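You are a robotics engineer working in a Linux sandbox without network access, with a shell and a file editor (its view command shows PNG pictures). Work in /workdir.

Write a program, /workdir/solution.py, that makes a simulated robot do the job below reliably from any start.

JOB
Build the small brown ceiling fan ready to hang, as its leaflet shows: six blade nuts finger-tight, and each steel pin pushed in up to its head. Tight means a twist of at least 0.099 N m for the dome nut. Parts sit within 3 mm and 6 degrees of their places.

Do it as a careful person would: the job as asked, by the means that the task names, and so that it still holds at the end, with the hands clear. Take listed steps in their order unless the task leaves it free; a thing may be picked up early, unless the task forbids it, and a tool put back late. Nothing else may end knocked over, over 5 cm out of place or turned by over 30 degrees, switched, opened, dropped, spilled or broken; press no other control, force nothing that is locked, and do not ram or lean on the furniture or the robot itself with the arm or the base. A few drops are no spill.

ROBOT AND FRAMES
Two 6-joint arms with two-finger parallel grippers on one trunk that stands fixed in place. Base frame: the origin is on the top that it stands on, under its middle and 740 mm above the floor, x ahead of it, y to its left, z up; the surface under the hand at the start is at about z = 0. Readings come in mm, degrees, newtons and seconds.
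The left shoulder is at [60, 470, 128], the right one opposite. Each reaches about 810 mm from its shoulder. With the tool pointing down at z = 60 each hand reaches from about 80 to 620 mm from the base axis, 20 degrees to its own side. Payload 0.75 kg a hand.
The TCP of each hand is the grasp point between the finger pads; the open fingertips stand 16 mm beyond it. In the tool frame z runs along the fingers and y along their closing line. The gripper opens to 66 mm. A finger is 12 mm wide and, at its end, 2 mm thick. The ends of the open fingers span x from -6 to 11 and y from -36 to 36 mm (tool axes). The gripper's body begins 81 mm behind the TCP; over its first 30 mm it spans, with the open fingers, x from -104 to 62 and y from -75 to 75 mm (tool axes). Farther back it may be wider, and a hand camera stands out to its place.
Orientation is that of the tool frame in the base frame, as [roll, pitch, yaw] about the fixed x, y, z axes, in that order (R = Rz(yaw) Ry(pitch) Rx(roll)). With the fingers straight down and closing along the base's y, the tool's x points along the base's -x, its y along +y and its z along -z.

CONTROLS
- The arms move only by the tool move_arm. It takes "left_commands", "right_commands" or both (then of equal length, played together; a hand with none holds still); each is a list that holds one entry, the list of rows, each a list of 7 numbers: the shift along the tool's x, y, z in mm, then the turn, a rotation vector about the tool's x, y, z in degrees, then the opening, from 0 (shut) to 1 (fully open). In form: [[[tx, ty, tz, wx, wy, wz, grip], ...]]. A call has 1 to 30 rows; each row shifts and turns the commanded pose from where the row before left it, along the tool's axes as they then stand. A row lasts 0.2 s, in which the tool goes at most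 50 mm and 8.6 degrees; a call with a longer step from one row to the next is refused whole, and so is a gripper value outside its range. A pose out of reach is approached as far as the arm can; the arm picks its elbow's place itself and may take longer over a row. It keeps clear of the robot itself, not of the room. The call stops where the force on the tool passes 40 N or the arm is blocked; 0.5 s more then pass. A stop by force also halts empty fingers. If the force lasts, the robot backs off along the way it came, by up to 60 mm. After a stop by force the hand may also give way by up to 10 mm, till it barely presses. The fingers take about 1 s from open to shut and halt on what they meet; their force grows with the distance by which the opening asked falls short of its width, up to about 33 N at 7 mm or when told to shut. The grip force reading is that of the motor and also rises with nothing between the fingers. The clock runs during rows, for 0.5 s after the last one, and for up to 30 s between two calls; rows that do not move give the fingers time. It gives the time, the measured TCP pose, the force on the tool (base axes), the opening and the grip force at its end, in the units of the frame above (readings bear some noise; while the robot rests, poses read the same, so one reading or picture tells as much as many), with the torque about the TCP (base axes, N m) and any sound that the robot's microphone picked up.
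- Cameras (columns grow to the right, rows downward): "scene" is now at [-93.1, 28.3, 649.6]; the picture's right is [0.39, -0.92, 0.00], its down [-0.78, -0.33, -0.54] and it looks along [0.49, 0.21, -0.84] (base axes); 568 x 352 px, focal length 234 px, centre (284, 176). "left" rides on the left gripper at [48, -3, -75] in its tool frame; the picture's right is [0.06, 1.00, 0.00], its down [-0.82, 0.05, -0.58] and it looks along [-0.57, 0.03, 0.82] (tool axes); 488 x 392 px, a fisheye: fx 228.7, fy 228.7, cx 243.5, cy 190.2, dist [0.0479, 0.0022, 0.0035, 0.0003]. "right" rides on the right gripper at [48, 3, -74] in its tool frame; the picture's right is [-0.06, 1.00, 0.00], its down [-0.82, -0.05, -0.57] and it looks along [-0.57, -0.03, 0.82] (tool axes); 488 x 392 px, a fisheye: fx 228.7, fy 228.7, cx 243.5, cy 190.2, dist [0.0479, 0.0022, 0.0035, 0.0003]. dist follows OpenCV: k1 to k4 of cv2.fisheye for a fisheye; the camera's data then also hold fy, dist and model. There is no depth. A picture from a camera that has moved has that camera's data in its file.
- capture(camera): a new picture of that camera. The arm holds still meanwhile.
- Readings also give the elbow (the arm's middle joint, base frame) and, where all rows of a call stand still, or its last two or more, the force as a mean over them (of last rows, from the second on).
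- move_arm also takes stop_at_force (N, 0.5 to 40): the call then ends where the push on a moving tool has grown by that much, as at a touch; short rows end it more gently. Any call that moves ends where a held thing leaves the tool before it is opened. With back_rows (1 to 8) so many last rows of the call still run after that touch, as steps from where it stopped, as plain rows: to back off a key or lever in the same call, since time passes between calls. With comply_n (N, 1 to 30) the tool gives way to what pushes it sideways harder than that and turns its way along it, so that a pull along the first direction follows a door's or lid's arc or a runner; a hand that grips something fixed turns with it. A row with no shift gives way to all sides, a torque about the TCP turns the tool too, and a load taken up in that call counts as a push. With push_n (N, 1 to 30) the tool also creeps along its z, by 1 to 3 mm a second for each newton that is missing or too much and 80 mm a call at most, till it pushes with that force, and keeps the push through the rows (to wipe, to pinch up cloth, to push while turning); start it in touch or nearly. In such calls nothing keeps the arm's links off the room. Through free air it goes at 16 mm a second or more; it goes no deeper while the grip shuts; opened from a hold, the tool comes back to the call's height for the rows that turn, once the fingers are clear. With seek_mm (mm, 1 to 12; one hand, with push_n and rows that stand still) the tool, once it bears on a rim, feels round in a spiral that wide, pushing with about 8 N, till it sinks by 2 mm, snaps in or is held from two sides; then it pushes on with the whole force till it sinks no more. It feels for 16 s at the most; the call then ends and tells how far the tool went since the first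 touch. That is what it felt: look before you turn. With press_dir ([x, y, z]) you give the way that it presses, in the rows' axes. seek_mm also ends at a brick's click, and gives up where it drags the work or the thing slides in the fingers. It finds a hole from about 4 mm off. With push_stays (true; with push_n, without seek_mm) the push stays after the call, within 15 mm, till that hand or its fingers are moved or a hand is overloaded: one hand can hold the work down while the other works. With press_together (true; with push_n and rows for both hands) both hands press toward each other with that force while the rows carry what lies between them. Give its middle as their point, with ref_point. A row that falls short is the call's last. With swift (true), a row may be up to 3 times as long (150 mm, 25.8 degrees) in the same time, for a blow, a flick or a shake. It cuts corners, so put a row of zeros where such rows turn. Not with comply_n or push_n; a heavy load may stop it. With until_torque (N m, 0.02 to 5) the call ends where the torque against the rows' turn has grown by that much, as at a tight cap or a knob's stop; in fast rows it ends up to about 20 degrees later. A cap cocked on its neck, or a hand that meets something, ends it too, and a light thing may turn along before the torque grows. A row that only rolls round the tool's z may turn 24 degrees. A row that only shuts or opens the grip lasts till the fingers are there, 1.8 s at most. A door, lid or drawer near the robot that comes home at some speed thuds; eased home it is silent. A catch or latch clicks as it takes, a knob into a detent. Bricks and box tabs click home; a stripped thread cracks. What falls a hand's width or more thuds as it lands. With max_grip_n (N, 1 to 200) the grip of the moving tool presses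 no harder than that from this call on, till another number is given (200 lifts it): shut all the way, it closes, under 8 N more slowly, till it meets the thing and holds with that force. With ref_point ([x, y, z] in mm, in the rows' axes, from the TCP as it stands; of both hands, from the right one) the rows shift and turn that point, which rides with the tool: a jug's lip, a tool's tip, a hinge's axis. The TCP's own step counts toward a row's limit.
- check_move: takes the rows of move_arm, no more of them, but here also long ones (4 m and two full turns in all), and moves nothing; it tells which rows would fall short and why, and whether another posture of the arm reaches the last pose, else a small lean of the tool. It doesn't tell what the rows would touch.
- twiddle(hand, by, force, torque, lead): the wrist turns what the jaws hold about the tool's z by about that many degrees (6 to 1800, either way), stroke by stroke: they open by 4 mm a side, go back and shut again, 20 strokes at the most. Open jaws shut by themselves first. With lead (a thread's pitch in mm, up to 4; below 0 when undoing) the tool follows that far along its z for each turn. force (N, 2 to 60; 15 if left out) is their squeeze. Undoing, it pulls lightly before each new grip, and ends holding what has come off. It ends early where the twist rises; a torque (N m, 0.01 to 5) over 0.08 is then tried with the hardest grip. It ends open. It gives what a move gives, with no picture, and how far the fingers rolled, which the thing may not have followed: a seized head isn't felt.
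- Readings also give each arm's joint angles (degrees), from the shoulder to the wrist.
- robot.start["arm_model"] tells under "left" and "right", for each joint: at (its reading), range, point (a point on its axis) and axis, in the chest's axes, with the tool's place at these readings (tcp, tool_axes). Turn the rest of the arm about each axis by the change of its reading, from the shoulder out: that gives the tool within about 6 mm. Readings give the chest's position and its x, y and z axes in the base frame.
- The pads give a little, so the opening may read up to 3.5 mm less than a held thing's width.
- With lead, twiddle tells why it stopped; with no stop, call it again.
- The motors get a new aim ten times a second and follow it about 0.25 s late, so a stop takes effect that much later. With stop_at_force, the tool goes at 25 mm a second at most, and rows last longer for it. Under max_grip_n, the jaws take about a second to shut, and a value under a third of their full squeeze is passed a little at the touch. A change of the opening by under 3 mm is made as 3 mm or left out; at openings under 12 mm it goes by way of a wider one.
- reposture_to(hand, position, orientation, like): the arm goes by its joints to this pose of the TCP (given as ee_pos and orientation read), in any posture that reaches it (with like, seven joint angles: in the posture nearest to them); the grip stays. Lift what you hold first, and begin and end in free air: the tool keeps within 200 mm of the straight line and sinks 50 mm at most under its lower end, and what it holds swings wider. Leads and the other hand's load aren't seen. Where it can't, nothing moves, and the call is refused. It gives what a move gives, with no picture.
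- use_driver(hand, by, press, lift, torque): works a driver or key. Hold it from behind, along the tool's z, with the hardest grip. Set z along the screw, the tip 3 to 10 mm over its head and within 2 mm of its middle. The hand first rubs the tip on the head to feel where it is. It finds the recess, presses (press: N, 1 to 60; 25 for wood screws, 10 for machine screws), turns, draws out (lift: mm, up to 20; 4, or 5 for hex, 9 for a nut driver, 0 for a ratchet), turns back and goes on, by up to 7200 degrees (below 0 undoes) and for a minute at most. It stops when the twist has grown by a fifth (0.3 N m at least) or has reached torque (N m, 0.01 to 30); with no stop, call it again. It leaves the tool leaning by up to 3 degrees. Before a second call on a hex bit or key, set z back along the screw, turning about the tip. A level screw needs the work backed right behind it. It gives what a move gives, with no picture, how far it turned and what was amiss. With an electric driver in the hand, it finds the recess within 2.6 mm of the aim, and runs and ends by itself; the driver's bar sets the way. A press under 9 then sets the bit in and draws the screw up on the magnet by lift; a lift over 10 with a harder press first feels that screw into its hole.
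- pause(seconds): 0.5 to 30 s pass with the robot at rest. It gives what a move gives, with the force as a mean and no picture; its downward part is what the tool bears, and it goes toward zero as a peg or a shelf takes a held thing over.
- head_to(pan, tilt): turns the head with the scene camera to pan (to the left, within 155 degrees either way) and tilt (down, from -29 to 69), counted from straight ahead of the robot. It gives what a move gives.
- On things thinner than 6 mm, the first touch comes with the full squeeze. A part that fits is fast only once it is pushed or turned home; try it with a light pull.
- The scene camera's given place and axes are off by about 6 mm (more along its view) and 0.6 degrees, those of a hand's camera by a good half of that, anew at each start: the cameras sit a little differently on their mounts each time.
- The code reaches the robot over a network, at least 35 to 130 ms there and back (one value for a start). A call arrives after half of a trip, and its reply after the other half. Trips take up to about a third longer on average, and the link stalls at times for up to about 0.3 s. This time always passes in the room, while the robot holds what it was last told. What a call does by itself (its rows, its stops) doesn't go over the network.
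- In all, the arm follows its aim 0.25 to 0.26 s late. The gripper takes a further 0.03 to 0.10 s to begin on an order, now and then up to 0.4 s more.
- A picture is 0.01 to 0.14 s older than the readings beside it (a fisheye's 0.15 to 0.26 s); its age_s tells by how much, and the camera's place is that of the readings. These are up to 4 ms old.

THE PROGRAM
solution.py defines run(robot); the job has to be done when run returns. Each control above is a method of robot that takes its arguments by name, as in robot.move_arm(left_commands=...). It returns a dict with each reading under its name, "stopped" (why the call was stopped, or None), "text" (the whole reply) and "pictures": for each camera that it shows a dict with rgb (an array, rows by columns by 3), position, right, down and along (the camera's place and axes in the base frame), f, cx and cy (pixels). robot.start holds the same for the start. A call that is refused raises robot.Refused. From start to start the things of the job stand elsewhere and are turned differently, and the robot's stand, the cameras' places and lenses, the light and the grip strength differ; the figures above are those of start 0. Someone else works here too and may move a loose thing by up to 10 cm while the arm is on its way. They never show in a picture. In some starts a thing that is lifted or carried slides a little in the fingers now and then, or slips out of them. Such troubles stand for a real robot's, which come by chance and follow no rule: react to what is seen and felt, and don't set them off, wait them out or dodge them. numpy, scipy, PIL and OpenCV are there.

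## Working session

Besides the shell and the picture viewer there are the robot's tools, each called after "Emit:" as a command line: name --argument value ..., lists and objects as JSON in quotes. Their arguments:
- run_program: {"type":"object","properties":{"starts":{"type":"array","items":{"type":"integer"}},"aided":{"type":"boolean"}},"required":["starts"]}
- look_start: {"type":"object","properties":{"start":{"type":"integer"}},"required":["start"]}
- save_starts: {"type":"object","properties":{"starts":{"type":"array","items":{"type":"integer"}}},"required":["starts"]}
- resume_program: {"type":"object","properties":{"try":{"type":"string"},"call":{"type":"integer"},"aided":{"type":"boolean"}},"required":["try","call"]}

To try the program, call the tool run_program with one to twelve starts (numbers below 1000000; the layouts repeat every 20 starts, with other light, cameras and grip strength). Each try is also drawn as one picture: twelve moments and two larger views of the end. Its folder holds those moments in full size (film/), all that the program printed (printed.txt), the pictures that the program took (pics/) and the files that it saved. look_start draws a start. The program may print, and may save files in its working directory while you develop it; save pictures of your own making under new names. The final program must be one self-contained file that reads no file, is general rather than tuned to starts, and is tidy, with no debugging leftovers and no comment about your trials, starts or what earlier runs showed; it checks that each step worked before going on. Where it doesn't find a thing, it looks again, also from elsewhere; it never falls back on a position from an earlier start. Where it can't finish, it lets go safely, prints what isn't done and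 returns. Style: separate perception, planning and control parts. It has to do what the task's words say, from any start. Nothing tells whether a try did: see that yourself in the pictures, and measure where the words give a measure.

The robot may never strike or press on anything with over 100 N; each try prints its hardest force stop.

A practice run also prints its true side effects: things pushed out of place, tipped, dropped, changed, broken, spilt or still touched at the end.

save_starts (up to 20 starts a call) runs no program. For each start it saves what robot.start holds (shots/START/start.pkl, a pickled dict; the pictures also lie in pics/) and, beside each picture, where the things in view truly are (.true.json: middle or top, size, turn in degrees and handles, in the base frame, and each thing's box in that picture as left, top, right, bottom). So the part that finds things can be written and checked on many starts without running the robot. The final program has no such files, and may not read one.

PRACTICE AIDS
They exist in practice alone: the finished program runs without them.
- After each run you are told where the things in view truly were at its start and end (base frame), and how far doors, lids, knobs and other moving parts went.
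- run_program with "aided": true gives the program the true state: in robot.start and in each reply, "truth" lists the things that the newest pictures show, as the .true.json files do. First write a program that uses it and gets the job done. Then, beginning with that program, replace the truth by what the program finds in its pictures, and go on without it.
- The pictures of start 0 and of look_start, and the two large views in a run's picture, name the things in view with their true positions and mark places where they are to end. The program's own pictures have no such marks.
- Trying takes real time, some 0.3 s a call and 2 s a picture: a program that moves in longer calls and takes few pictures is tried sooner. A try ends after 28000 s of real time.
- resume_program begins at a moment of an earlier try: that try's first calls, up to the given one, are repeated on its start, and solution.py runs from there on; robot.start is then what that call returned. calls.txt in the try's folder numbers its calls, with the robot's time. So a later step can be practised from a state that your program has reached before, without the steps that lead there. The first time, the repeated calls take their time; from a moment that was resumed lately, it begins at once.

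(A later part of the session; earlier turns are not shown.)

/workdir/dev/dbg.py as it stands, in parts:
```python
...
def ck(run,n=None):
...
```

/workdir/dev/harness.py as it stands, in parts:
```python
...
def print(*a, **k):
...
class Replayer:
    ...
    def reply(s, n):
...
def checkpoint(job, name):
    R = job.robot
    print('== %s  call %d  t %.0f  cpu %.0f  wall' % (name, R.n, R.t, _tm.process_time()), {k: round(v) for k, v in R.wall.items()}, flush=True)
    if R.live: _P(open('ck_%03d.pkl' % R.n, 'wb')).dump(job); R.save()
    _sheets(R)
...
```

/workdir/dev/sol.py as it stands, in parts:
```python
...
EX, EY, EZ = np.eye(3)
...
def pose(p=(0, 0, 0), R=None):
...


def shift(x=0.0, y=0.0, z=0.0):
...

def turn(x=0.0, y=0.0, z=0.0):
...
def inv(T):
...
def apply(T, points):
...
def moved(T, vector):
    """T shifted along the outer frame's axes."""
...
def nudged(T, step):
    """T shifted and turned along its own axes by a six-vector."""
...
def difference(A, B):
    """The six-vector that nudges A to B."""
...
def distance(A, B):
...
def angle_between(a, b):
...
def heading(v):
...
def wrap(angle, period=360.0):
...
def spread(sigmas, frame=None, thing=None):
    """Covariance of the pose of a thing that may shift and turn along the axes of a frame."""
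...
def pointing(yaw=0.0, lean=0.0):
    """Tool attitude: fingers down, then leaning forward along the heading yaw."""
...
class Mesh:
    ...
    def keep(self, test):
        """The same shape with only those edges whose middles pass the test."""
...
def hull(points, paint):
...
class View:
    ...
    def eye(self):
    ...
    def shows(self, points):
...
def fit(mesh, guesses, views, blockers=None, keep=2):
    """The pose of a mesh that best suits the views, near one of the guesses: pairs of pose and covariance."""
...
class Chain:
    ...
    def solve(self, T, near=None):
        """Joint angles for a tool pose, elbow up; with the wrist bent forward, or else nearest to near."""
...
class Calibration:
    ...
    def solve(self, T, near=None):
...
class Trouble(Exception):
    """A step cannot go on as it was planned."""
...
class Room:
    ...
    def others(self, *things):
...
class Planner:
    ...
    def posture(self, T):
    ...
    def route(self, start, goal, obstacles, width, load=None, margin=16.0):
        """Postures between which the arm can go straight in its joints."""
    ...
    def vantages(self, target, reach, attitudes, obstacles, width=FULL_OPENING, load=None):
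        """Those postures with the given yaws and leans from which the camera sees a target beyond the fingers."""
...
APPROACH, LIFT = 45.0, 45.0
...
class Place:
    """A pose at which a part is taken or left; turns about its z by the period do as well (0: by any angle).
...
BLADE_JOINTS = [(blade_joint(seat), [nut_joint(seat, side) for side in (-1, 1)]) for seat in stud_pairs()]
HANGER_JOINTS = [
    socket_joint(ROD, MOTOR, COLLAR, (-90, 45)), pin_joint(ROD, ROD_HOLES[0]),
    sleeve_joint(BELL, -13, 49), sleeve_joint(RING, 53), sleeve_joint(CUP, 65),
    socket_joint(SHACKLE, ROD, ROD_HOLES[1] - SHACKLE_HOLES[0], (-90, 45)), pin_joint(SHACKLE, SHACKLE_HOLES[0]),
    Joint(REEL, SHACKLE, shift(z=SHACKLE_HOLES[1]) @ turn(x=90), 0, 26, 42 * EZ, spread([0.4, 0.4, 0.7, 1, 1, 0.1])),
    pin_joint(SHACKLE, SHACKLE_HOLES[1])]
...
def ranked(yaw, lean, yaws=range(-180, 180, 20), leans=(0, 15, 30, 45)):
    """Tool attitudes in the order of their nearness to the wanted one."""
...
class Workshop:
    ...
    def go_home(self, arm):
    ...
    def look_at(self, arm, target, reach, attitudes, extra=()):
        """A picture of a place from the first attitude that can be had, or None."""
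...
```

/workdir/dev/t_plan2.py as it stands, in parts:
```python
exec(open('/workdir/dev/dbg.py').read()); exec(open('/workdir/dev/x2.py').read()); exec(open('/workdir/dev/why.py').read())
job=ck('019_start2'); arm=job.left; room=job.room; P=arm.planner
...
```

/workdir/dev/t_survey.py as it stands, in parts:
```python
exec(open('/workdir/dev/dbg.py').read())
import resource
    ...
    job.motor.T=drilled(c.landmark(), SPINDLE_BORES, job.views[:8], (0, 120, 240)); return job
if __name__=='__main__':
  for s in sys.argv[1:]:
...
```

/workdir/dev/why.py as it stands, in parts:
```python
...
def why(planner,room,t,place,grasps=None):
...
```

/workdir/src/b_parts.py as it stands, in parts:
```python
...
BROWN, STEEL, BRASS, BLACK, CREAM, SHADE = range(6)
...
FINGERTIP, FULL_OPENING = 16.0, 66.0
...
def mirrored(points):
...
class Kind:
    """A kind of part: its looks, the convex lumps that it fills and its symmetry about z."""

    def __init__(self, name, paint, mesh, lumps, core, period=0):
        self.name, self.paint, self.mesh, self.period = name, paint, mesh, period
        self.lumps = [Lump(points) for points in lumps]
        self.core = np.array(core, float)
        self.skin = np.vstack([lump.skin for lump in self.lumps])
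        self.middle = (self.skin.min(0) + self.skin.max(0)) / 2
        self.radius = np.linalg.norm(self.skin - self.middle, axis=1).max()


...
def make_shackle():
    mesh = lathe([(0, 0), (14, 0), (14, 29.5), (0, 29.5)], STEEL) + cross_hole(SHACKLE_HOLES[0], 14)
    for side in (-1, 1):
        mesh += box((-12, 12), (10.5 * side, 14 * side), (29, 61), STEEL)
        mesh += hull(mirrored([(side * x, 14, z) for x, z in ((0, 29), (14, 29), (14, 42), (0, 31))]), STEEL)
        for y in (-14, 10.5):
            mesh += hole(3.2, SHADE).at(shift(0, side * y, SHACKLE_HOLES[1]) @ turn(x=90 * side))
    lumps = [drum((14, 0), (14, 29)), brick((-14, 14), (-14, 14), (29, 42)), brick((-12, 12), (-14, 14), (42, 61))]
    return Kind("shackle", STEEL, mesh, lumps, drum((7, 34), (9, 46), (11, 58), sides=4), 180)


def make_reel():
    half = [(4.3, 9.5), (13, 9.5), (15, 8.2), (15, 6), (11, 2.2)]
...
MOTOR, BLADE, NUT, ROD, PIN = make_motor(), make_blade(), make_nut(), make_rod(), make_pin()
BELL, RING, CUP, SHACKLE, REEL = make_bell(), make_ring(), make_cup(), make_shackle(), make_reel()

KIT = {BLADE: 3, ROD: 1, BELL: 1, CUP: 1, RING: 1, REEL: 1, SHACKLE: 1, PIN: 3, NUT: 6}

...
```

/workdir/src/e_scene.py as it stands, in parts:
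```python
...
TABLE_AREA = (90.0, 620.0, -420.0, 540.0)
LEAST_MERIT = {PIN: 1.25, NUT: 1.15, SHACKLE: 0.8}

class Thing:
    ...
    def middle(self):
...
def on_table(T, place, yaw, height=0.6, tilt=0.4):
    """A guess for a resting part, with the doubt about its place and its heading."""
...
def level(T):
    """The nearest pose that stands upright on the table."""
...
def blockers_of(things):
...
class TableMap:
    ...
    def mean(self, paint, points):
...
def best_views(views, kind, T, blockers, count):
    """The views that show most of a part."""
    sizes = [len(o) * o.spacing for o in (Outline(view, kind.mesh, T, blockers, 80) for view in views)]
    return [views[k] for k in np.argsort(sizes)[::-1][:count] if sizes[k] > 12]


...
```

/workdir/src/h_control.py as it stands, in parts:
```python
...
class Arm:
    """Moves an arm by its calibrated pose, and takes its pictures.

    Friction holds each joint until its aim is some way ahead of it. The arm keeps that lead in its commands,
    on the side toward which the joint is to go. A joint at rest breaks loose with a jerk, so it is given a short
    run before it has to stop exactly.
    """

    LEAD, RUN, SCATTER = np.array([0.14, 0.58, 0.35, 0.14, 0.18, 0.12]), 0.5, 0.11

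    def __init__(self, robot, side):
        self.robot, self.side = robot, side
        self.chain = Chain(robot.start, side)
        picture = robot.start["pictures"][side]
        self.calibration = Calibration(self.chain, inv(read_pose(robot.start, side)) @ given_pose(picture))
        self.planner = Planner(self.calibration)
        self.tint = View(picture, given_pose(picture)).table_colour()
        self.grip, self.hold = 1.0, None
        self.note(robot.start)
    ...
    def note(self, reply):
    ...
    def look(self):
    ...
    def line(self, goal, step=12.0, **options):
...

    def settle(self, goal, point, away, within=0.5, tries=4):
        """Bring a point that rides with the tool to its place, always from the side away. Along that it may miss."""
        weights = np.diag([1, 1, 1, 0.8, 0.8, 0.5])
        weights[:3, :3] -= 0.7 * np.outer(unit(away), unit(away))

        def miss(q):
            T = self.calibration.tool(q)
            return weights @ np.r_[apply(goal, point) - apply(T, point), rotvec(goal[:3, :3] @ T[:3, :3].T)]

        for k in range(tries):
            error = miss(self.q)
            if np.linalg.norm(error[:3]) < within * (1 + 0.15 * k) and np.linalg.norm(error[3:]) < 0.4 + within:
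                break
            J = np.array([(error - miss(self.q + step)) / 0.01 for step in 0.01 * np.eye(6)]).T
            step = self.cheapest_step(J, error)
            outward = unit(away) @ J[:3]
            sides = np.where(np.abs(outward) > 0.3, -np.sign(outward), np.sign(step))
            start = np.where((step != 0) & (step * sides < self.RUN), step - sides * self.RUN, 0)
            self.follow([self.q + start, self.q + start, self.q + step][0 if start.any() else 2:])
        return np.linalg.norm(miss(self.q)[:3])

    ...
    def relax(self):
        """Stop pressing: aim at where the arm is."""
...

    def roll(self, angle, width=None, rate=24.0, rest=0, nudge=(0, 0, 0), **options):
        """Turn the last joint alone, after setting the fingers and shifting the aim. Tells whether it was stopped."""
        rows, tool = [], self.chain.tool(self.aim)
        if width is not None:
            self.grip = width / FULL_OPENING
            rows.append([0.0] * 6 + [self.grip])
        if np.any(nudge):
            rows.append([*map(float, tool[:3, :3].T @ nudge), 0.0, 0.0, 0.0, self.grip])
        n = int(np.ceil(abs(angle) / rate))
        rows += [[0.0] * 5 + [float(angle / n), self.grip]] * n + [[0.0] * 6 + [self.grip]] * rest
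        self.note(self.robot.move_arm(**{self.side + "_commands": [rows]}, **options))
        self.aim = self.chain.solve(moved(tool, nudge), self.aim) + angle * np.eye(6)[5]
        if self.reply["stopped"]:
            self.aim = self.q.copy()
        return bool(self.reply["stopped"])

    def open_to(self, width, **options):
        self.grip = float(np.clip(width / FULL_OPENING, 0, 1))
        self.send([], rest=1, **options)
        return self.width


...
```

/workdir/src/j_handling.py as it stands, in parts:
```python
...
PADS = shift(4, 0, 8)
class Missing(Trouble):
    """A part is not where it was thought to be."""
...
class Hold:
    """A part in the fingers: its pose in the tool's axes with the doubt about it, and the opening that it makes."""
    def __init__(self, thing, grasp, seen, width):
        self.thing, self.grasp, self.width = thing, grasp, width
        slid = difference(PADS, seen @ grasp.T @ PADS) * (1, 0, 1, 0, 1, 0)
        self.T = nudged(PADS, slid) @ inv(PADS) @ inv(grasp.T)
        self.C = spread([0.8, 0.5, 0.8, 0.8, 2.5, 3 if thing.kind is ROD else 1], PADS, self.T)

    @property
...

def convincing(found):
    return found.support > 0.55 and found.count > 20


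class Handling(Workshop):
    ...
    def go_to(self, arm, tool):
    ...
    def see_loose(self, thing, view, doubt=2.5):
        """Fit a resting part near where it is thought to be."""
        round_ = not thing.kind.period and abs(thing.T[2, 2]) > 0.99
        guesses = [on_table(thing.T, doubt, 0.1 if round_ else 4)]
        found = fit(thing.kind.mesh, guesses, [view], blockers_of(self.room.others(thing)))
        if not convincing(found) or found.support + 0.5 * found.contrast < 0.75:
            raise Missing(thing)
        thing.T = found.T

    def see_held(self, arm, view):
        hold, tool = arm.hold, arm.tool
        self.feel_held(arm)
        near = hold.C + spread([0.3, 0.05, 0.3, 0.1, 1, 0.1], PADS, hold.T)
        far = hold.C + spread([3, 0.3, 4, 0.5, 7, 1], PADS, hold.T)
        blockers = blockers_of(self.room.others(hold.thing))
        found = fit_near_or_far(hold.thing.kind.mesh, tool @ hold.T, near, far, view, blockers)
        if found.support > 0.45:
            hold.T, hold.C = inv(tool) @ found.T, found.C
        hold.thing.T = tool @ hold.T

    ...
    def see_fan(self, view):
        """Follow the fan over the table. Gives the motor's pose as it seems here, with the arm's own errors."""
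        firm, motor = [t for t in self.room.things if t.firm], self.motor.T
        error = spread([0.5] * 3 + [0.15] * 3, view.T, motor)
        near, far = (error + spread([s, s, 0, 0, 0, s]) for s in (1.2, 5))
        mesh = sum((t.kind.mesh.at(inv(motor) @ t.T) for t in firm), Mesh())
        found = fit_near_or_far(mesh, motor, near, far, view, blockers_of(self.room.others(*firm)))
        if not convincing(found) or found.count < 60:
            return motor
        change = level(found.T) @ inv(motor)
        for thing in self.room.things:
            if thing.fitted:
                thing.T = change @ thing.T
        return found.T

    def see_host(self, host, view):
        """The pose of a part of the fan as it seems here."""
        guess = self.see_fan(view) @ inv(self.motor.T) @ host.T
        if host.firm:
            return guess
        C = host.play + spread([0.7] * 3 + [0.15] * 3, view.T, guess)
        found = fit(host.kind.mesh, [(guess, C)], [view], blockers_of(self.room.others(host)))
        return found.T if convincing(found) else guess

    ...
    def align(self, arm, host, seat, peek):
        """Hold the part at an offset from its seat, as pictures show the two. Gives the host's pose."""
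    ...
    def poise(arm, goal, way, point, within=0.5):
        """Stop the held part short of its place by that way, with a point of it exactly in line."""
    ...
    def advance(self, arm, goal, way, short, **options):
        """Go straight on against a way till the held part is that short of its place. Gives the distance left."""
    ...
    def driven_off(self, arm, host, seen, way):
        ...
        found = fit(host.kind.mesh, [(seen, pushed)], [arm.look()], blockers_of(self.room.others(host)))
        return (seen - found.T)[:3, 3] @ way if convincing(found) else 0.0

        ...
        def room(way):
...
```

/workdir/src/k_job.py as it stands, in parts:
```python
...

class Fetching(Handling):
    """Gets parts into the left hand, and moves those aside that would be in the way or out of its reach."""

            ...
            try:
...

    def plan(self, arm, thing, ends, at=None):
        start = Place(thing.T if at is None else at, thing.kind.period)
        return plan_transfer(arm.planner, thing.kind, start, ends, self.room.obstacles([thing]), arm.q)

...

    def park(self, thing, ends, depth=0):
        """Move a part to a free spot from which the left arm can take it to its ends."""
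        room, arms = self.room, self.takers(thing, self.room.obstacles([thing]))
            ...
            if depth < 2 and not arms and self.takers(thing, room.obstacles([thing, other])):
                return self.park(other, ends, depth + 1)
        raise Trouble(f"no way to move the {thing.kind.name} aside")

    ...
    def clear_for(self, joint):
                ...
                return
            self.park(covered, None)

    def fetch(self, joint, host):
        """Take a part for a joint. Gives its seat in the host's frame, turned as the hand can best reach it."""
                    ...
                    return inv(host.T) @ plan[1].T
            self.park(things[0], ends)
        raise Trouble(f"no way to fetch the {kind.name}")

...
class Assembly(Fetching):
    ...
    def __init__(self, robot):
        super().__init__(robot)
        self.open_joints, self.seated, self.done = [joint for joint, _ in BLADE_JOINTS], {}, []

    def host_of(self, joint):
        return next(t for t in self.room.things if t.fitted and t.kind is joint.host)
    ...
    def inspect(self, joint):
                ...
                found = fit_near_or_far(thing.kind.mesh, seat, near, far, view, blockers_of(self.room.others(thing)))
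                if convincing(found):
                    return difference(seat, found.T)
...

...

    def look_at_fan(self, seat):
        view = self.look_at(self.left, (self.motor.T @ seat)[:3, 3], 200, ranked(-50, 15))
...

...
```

View /workdir/view/a.png

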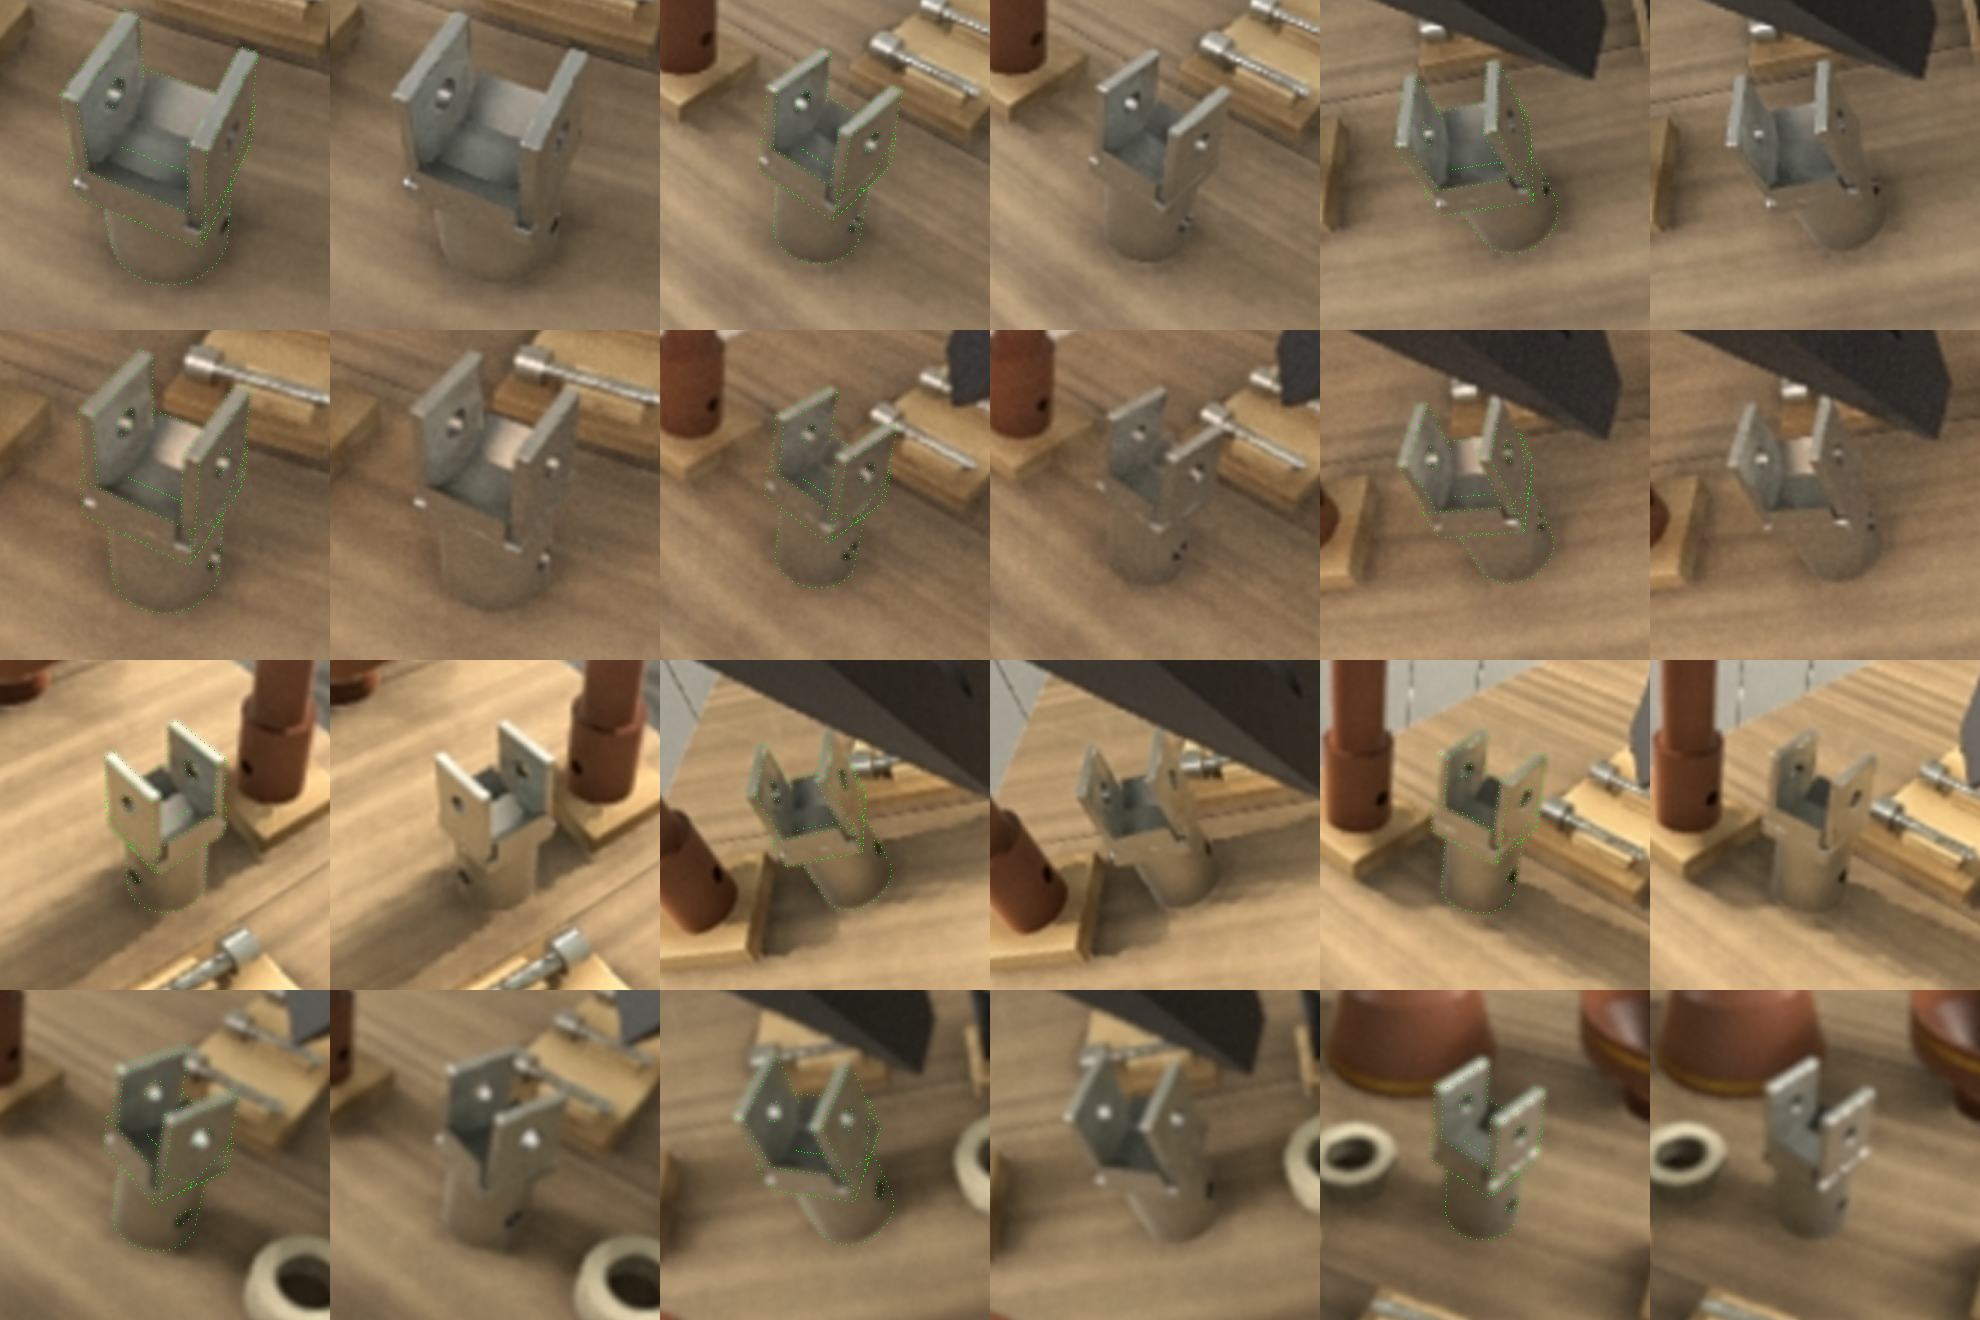

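```bash
cd /workdir && python - <<'P'
def sub(f,*pairs):
    s=open(f).read()
    for a,b in pairs:
        assert a in s,(f,a)
        s=s.replace(a,b)
    open(f,'w').write(s)
open('dev/sub.py','w').write('''def sub(f,*pairs):
    f='/workdir/'+f; s=open(f).read()
    for a,b in pairs:
        if isinstance(a,tuple): i=s.index(a[0]); a=s[i:s.index(a[1],i) if a[1] else None]
        assert s.count(a)==1,(f,s.count(a),a)
        s=s.replace(a,b)
    open(f,'w').write(s)
''')
exec(open('dev/sub.py').read())
sub('src/b_parts.py',
 ('''    """A kind of part: its looks, the convex lumps that it fills and its symmetry about z."""

    def __init__(self, name, paint, mesh, lumps, core, period=0):
        self.name, self.paint, self.mesh, self.period = name, paint, mesh, period
''','''    """A kind of part: its looks, the convex lumps that it fills, its symmetry about z and how clearly it shows."""

    def __init__(self, name, paint, mesh, lumps, core, period=0, clarity=1.0):
        self.name, self.paint, self.mesh, self.period, self.clarity = name, paint, mesh, period, clarity
'''),
 ('''        mesh += hull(mirrored([(side * x, 14, z) for x, z in ((0, 29), (14, 29), (14, 42), (0, 31))]), STEEL)
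''','''        slope = hull(mirrored([(side * x, 14, z) for x, z in ((0, 29), (14, 29), (14, 42), (0, 31))]), STEEL)
        mesh += slope.keep(lambda p: abs(p[:, 0]) > 1)
'''),
 ("sides=4), 180)\n\n\ndef make_reel","sides=4), 180, 0.7)\n\n\ndef make_reel"),
 ("KIT = {BLADE: 3, ROD: 1, BELL: 1, CUP: 1, RING: 1, REEL: 1, SHACKLE: 1, PIN: 3, NUT: 6}","KIT = {BLADE: 3, ROD: 1, BELL: 1, CUP: 1, RING: 1, REEL: 1, PIN: 3, NUT: 6, SHACKLE: 1}"))
sub('src/e_scene.py',
 ("LEAST_MERIT = {PIN: 1.25, NUT: 1.15, SHACKLE: 0.8}","LEAST_MERIT = {PIN: 1.25, NUT: 1.15, SHACKLE: 0.7}"),
 ('''    """The views that show most of a part."""
''','''    """The views that show most of a part, from near enough to tell it from other things."""
    views = [view for view in views if distance(view.T, T) < 330 + 6.5 * kind.radius]
'''))
sub('src/h_control.py',
 (("    def roll(self, angle","    def open_to("),'''    def roll(self, angle, width=None, rate=24.0, rest=0, **options):
        """Turn the last joint alone, after setting the fingers. Tells whether it was stopped."""
        rows, n = [], int(abs(angle) / rate) + 1
        if width is not None:
            self.grip = width / FULL_OPENING
            rows.append([0.0] * 6 + [self.grip])
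        rows += [[0.0] * 5 + [float(angle / n), self.grip]] * n + [[0.0] * 6 + [self.grip]] * rest
        self.note(self.robot.move_arm(**{self.side + "_commands": [rows]}, **options))
        self.aim = self.q.copy() if self.reply["stopped"] else self.aim + angle * np.eye(6)[5]
        return bool(self.reply["stopped"])

    @property
    def twist(self):
        """The torque with which the last joint drives, friction included, in N m."""
        return self.WRIST_STIFFNESS * (self.aim[5] - self.q[5])

'''),
 ("0.5, 0.11\n","0.5, 0.11\n    WRIST_STIFFNESS = 0.135\n"),
 ('''    def settle(self, goal, point, away, within=0.5, tries=4):
        """Bring a point that rides with the tool to its place, always from the side away. Along that it may miss."""
''','''    def settle(self, goal, point, away, within=0.5, slack=0.7, tries=4):
        """Bring a point that rides with the tool to its place, always from the side away, with some slack along it."""
'''),("weights[:3, :3] -= 0.7 *","weights[:3, :3] -= slack *"))
sub('src/j_handling.py',
 ("        self.C = spread([0.8, 0.5, 0.8, 0.8, 2.5, 3 if thing.kind is ROD else 1], PADS, self.T)\n",
  "        self.pivot = 0.3 if thing.kind is NUT else 1.0\n        self.C = spread([0.8, 0.5, 0.8, 0.8, 2.5 * self.pivot, 3 if thing.kind is ROD else 1], PADS, self.T)\n"),
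 ("spread([0.3, 0.05, 0.3, 0.1, 1, 0.1], PADS, hold.T)","spread([0.3, 0.05, 0.3, 0.1, hold.pivot, 0.1], PADS, hold.T)"),
 ('''def convincing(found):
    return found.support > 0.55 and found.count > 20
''','''def convincing(found, kind):
    return found.support > 0.55 * kind.clarity and found.count > 20
'''),
 ("if not convincing(found) or found.support + 0.5 * found.contrast < 0.75:","if not convincing(found, thing.kind) or found.support + 0.5 * found.contrast < 0.75 * thing.kind.clarity:"),
 ("if found.support > 0.45:","if found.support > 0.45 * hold.thing.kind.clarity:"),
 ("if not convincing(found) or found.count < 60:","if not convincing(found, MOTOR) or found.count < 60:"),
 ("return found.T if convincing(found) else guess","return found.T if convincing(found, host.kind) else guess"),
 ("@ way if convincing(found) else 0.0","@ way if convincing(found, host.kind) else 0.0"))
sub('src/k_job.py',
 ("def park(self, thing, ends, depth=0):\n        \"\"\"Move a part to a free spot from which the left arm can take it to its ends.\"\"\"","def park(self, thing, depth=0):\n        \"\"\"Move a part to a free spot from which the left arm can take it. Move first what keeps the hands off it.\"\"\""),
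 ("self.park(other, ends, depth + 1)","self.park(other, depth + 1)"),("self.park(covered, None)","self.park(covered)"),("self.park(things[0], ends)","self.park(things[0])"),
 ('''    def plan(self, arm, thing, ends, at=None):
        start = Place(thing.T if at is None else at, thing.kind.period)
''','''    def plan(self, arm, thing, ends):
        start = Place(thing.T, thing.kind.period)
'''),
 ("                if convincing(found):","                if convincing(found, thing.kind):"),
 (("    def look_at_fan(",None),'''    def start_nut(self, joint):
        """Set a nut on its stud with the wrist wound back, and give it a first turn."""
        arm, motor = self.left, self.motor
        seat = self.fetch(joint, motor)
        nut = arm.hold.thing
        seat = seat @ turn(z=arm.chain.solve(motor.T @ seat @ inv(arm.hold.T))[5] + STROKE / 2)
        goal = self.align(arm, motor, seat, joint.peek) @ seat
        self.poise(arm, goal, (joint.depth + 4) * EZ, joint.tip, 0.4)
        self.advance(arm, goal, EZ, joint.depth - 4)
        arm.roll(STROKE, max_grip_n=LIGHT_GRIP)
        arm.hold = None
        self.seat(joint, nut)
        nut.T = moved(nut.T, (joint.depth - 3) * EZ)
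        arm.relax()

    def sight_nut(self, joint):
        """Look at a nut from between the open fingers. Gives its seat, turned as the nut is, and its height over it."""
        arm, nut = self.left, self.seated[joint]
        over = pose(nut.T[:3, 3] + (FINGERTIP + 8) * EZ, pointing())
        if distance(arm.tool, over) > 15:
            over = over @ turn(z=-STROKE / 2 - arm.chain.solve(over)[5])
            arm.grip = NUT_OPENING / FULL_OPENING
            self.go_to(arm, moved(over, APPROACH * EZ))
            arm.line(moved(over, 6 * EZ), 8)
        arm.roll(-STROKE / 2 - arm.q[5], NUT_OPENING, rest=1)
        view = arm.look()
        seat = self.see_fan(view) @ joint.seat
        height = (nut.T - self.motor.T @ joint.seat)[2, 3]
        guesses = [on_table(moved(seat, height * EZ) @ turn(z=yaw), 0.5, 6, 2.0, 0.5) for yaw in range(0, 60, 15)]
        found = fit(NUT.mesh, guesses, [view], blockers_of(self.room.others(nut)))
        if not convincing(found, NUT) or found.contrast < 0.25:
            del self.seated[joint]
            raise Missing(nut)
        height = max(0.0, (found.T - seat)[2, 3])
        nut.T = moved(self.motor.T @ joint.seat, height * EZ)
        return pose((*found.T[:2, 3], seat[2, 3]), level(found.T)[:3, :3]), height

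    def close_in(self, seat, tips, pad):
        """Bring the open fingers beside a nut's flats, with their tips that high over the seat."""
        arm = self.left
        yaw = heading(-arm.tool[:3, 0])
        yaw += wrap(heading(seat[:3, 0]) - yaw, NUT.period) if pad else 0
        tool = pose(apply(seat, tips * EZ), pointing(yaw)) @ shift(-pad, 0, -FINGERTIP)
        if pad:
            arm.line(moved(tool, 2.5 * EZ), 3)
        arm.settle(tool, FINGERTIP * EZ, EZ, 0.7, slack=0.3)
        arm.relax()

    def run_down(self, joint, seat, height):
        """Give a nut some long, light strokes. Tells whether it has met the blade."""
        arm, nut = self.left, self.seated[joint]
        self.close_in(seat, max(height + 1.7, 4.9), 0)
        for stroke in range(3):
            if stroke:
                arm.roll(-STROKE / 2 - arm.q[5], NUT_OPENING - 4)
                self.friction.append(-arm.twist)
            pace = dict(rate=24, until_torque=0.08) if height > 3 else dict(rate=12, until_torque=0.04)
            stopped = arm.roll(STROKE / 2 - arm.q[5], 0, max_grip_n=LIGHT_GRIP, **pace)
            height = max(0.0, height - PITCH * (arm.q[5] + STROKE / 2) / 360)
            nut.T = moved(self.motor.T @ joint.seat, height * EZ)
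            if stopped:
                return True
        return False

    def tighten(self, joint, seat):
        """Grip a nut hard and turn it in small steps. Tells whether it became tight."""
        arm, nut = self.left, self.seated[joint]
        self.close_in(seat, 2.8, 4)
        width, twists = arm.open_to(0, max_grip_n=200), [0.0, 0.0]
        for _ in range(18):
            arm.roll(2.5, rest=2)
            twists.append(arm.twist - np.median(self.friction))
            width = min(width, arm.width)
            if np.mean(twists[-3:]) > AIMED_TWIST or arm.width > width + 0.7:
                break
        nut.T = pose((self.motor.T @ joint.seat)[:3, 3], level(arm.tool)[:3, :3])
        arm.relax()
        arm.open_to(NUT_OPENING)
        return np.convolve(twists, np.ones(3) / 3, "valid").max() > LEAST_TWIST

    def screw_on(self, joint):
        arm, met = self.left, False
        if joint not in self.seated:
            self.start_nut(joint)
        for _ in range(12):
            seat, height = self.sight_nut(joint)
            if met and height < 3 and self.tighten(joint, seat):
                self.seated[joint].firm = True
                return arm.line(moved(arm.tool, APPROACH * EZ), 9)
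            met = self.run_down(joint, seat, height)
        raise Trouble("the nut does not become tight")

    def check_blade(self, joint):
        """See that a blade lies level under its nuts."""
        blade, seat = self.seated[joint], self.motor.T @ joint.seat
        view = self.look_at(self.left, apply(seat, (60, 0, 0)), 220, ranked(heading(seat[:3, 0]) + 90, 15))
        seen = self.see_fan(view) @ joint.seat
        found = fit(BLADE.mesh, [(seen, joint.play)], [view], blockers_of(self.room.others(blade)))
        off = difference(seen, found.T)
        if not convincing(found, BLADE) or np.linalg.norm(off[3:]) > 5:
            raise Trouble("the blade does not lie level")
        blade.T, blade.firm = nudged(self.motor.T @ joint.seat, off), True

    def build(self):
        self.persist(self.survey, tries=3)
        for joint, nuts in BLADE_JOINTS:
            self.persist(self.clear_for, joint)
            self.persist(self.mount, joint)
            self.open_joints.remove(joint)
            blade = self.seated[joint]
            blade.T = blade.T @ shift(x=14) @ turn(y=9) @ shift(x=-14)
            for nut in nuts:
                self.persist(self.screw_on, nut)
                self.seat(joint, blade)
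            self.persist(self.check_blade, joint)
            self.done += [joint, *nuts]
        for joint in HANGER_JOINTS:
            self.persist(self.mount, joint)
            self.done.append(joint)
'''),
 ('''        self.open_joints, self.seated, self.done = [joint for joint, _ in BLADE_JOINTS], {}, []
''','''        self.open_joints, self.seated, self.done = [joint for joint, _ in BLADE_JOINTS], {}, []
        self.friction = [0.065]
'''),
 ('''class Fetching(Handling):''','''STROKE, PITCH, NUT_OPENING, LIGHT_GRIP = 300.0, 1.25, 25.0, 6
LEAST_TWIST, AIMED_TWIST = 0.135, 0.17


class Fetching(Handling):'''))
P
cat > dev/t_dry.py <<'P'
exec(open('/workdir/dev/dbg.py').read())
exec(open('/workdir/dev/why.py').read())
import builtins; print=builtins.print
def lean(T): return angle_between(T[:3,2],-EZ)
class Dry(Assembly):
    def move(s,arm,q,extra=()):
        obstacles = s.room.obstacles([arm.hold and arm.hold.thing], extra)
        arm.width=arm.hold.width if arm.hold else arm.grip*66
        r=arm.planner.route(arm.q,q,obstacles,arm.width,arm.hold and arm.hold.skin); arm.q=q
    def take(s,arm,thing,stance):
        g=stance.grasp; arm.grip=g.opening/66; s.go_to(arm,stance.tool@shift(z=-APPROACH)); thing.T=stance.T
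        arm.hold=Hold(thing,g,inv(g.T),g.width); arm.q=arm.planner.posture(moved(stance.tool,stance.way))
        s.out.append('%s:%s(%d,%d)l%d/h%d c%.1f'%(arm.side[0],thing.kind.name[:4],*thing.middle[:2],lean(stance.tool),heading(-stance.tool[:3,0]),stance.cost+g.cost))
    def put(s,arm,stance):
        s.go_to(arm,moved(stance.tool,stance.way)); arm.hold.thing.T=stance.T; s.out.append('->put(%d,%d)'%tuple(arm.hold.thing.middle[:2])); arm.hold=None
        arm.q=arm.planner.posture(stance.tool@shift(z=-APPROACH))
    def call_right_arm(s): s.go_home(s.left)
    def find_holes(s,rod): rod.T=shift(*rod.T[:3,3])
    def mount(s,joint):
        arm,host=s.left,s.host_of(joint); seat=s.fetch(joint,host); thing=arm.hold.thing
        s.go_to(arm,host.T@pose(joint.peek)@seat@inv(arm.hold.T)); tool=host.T@seat@inv(arm.hold.T)
        s.out.append('->l%d/h%d q%s\n   '%(lean(tool),heading(-tool[:3,0]),arm.planner.posture(tool).round().astype(int)) if joint.kind is not NUT else ';')
        arm.hold=None; s.seat(joint,thing); arm.q=arm.planner.posture(tool@shift(z=-APPROACH))
        if joint.side:
            q=next(arm.planner.vantages(apply(host.T @ joint.seat, (0, 0, 12)),130,ranked(*joint.side),s.room.obstacles(),arm.grip*66)); s.move(arm,q)
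    screw_on=mount
    def survey(s): pass
    def check_blade(s,j): pass
    def persist(s,step,*a,**k): return step(*a)
def dry(run,verbose=True):
    job=ck(run); job.__class__=Dry; job.out=[]; job.open_joints=[j for j,_ in BLADE_JOINTS]; t0=time.process_time()
    try: job.build(); res='OK'
    except Trouble as e: res='FAIL '+str(e)
    print(run,res,'cpu %.0f'%(time.process_time()-t0),'parks',[job.out[i-1].split('l')[0] if 0 else job.out[i-1][:6] for i,o in enumerate(job.out) if 'put' in o])
    if verbose: print('   ',' '.join(job.out))
    return job
if __name__=='__main__':
    for s in sys.argv[2:]: dry(s if '_' in s else '024_start'+s,sys.argv[1]=='v')
P
export OPENBLAS_NUM_THREADS=1; (timeout 550 python dev/t_dry.py v 0 > /tmp/o1 2>&1 &  timeout 550 python dev/t_dry.py v 1 > /tmp/o2 2>&1; wait); cat /tmp/o1 /tmp/o2
```

```text
024_start0 FAIL no way to move the nut aside cpu 1 parks []
    
024_start1 FAIL no way to move the nut aside cpu 1 parks []
    
```

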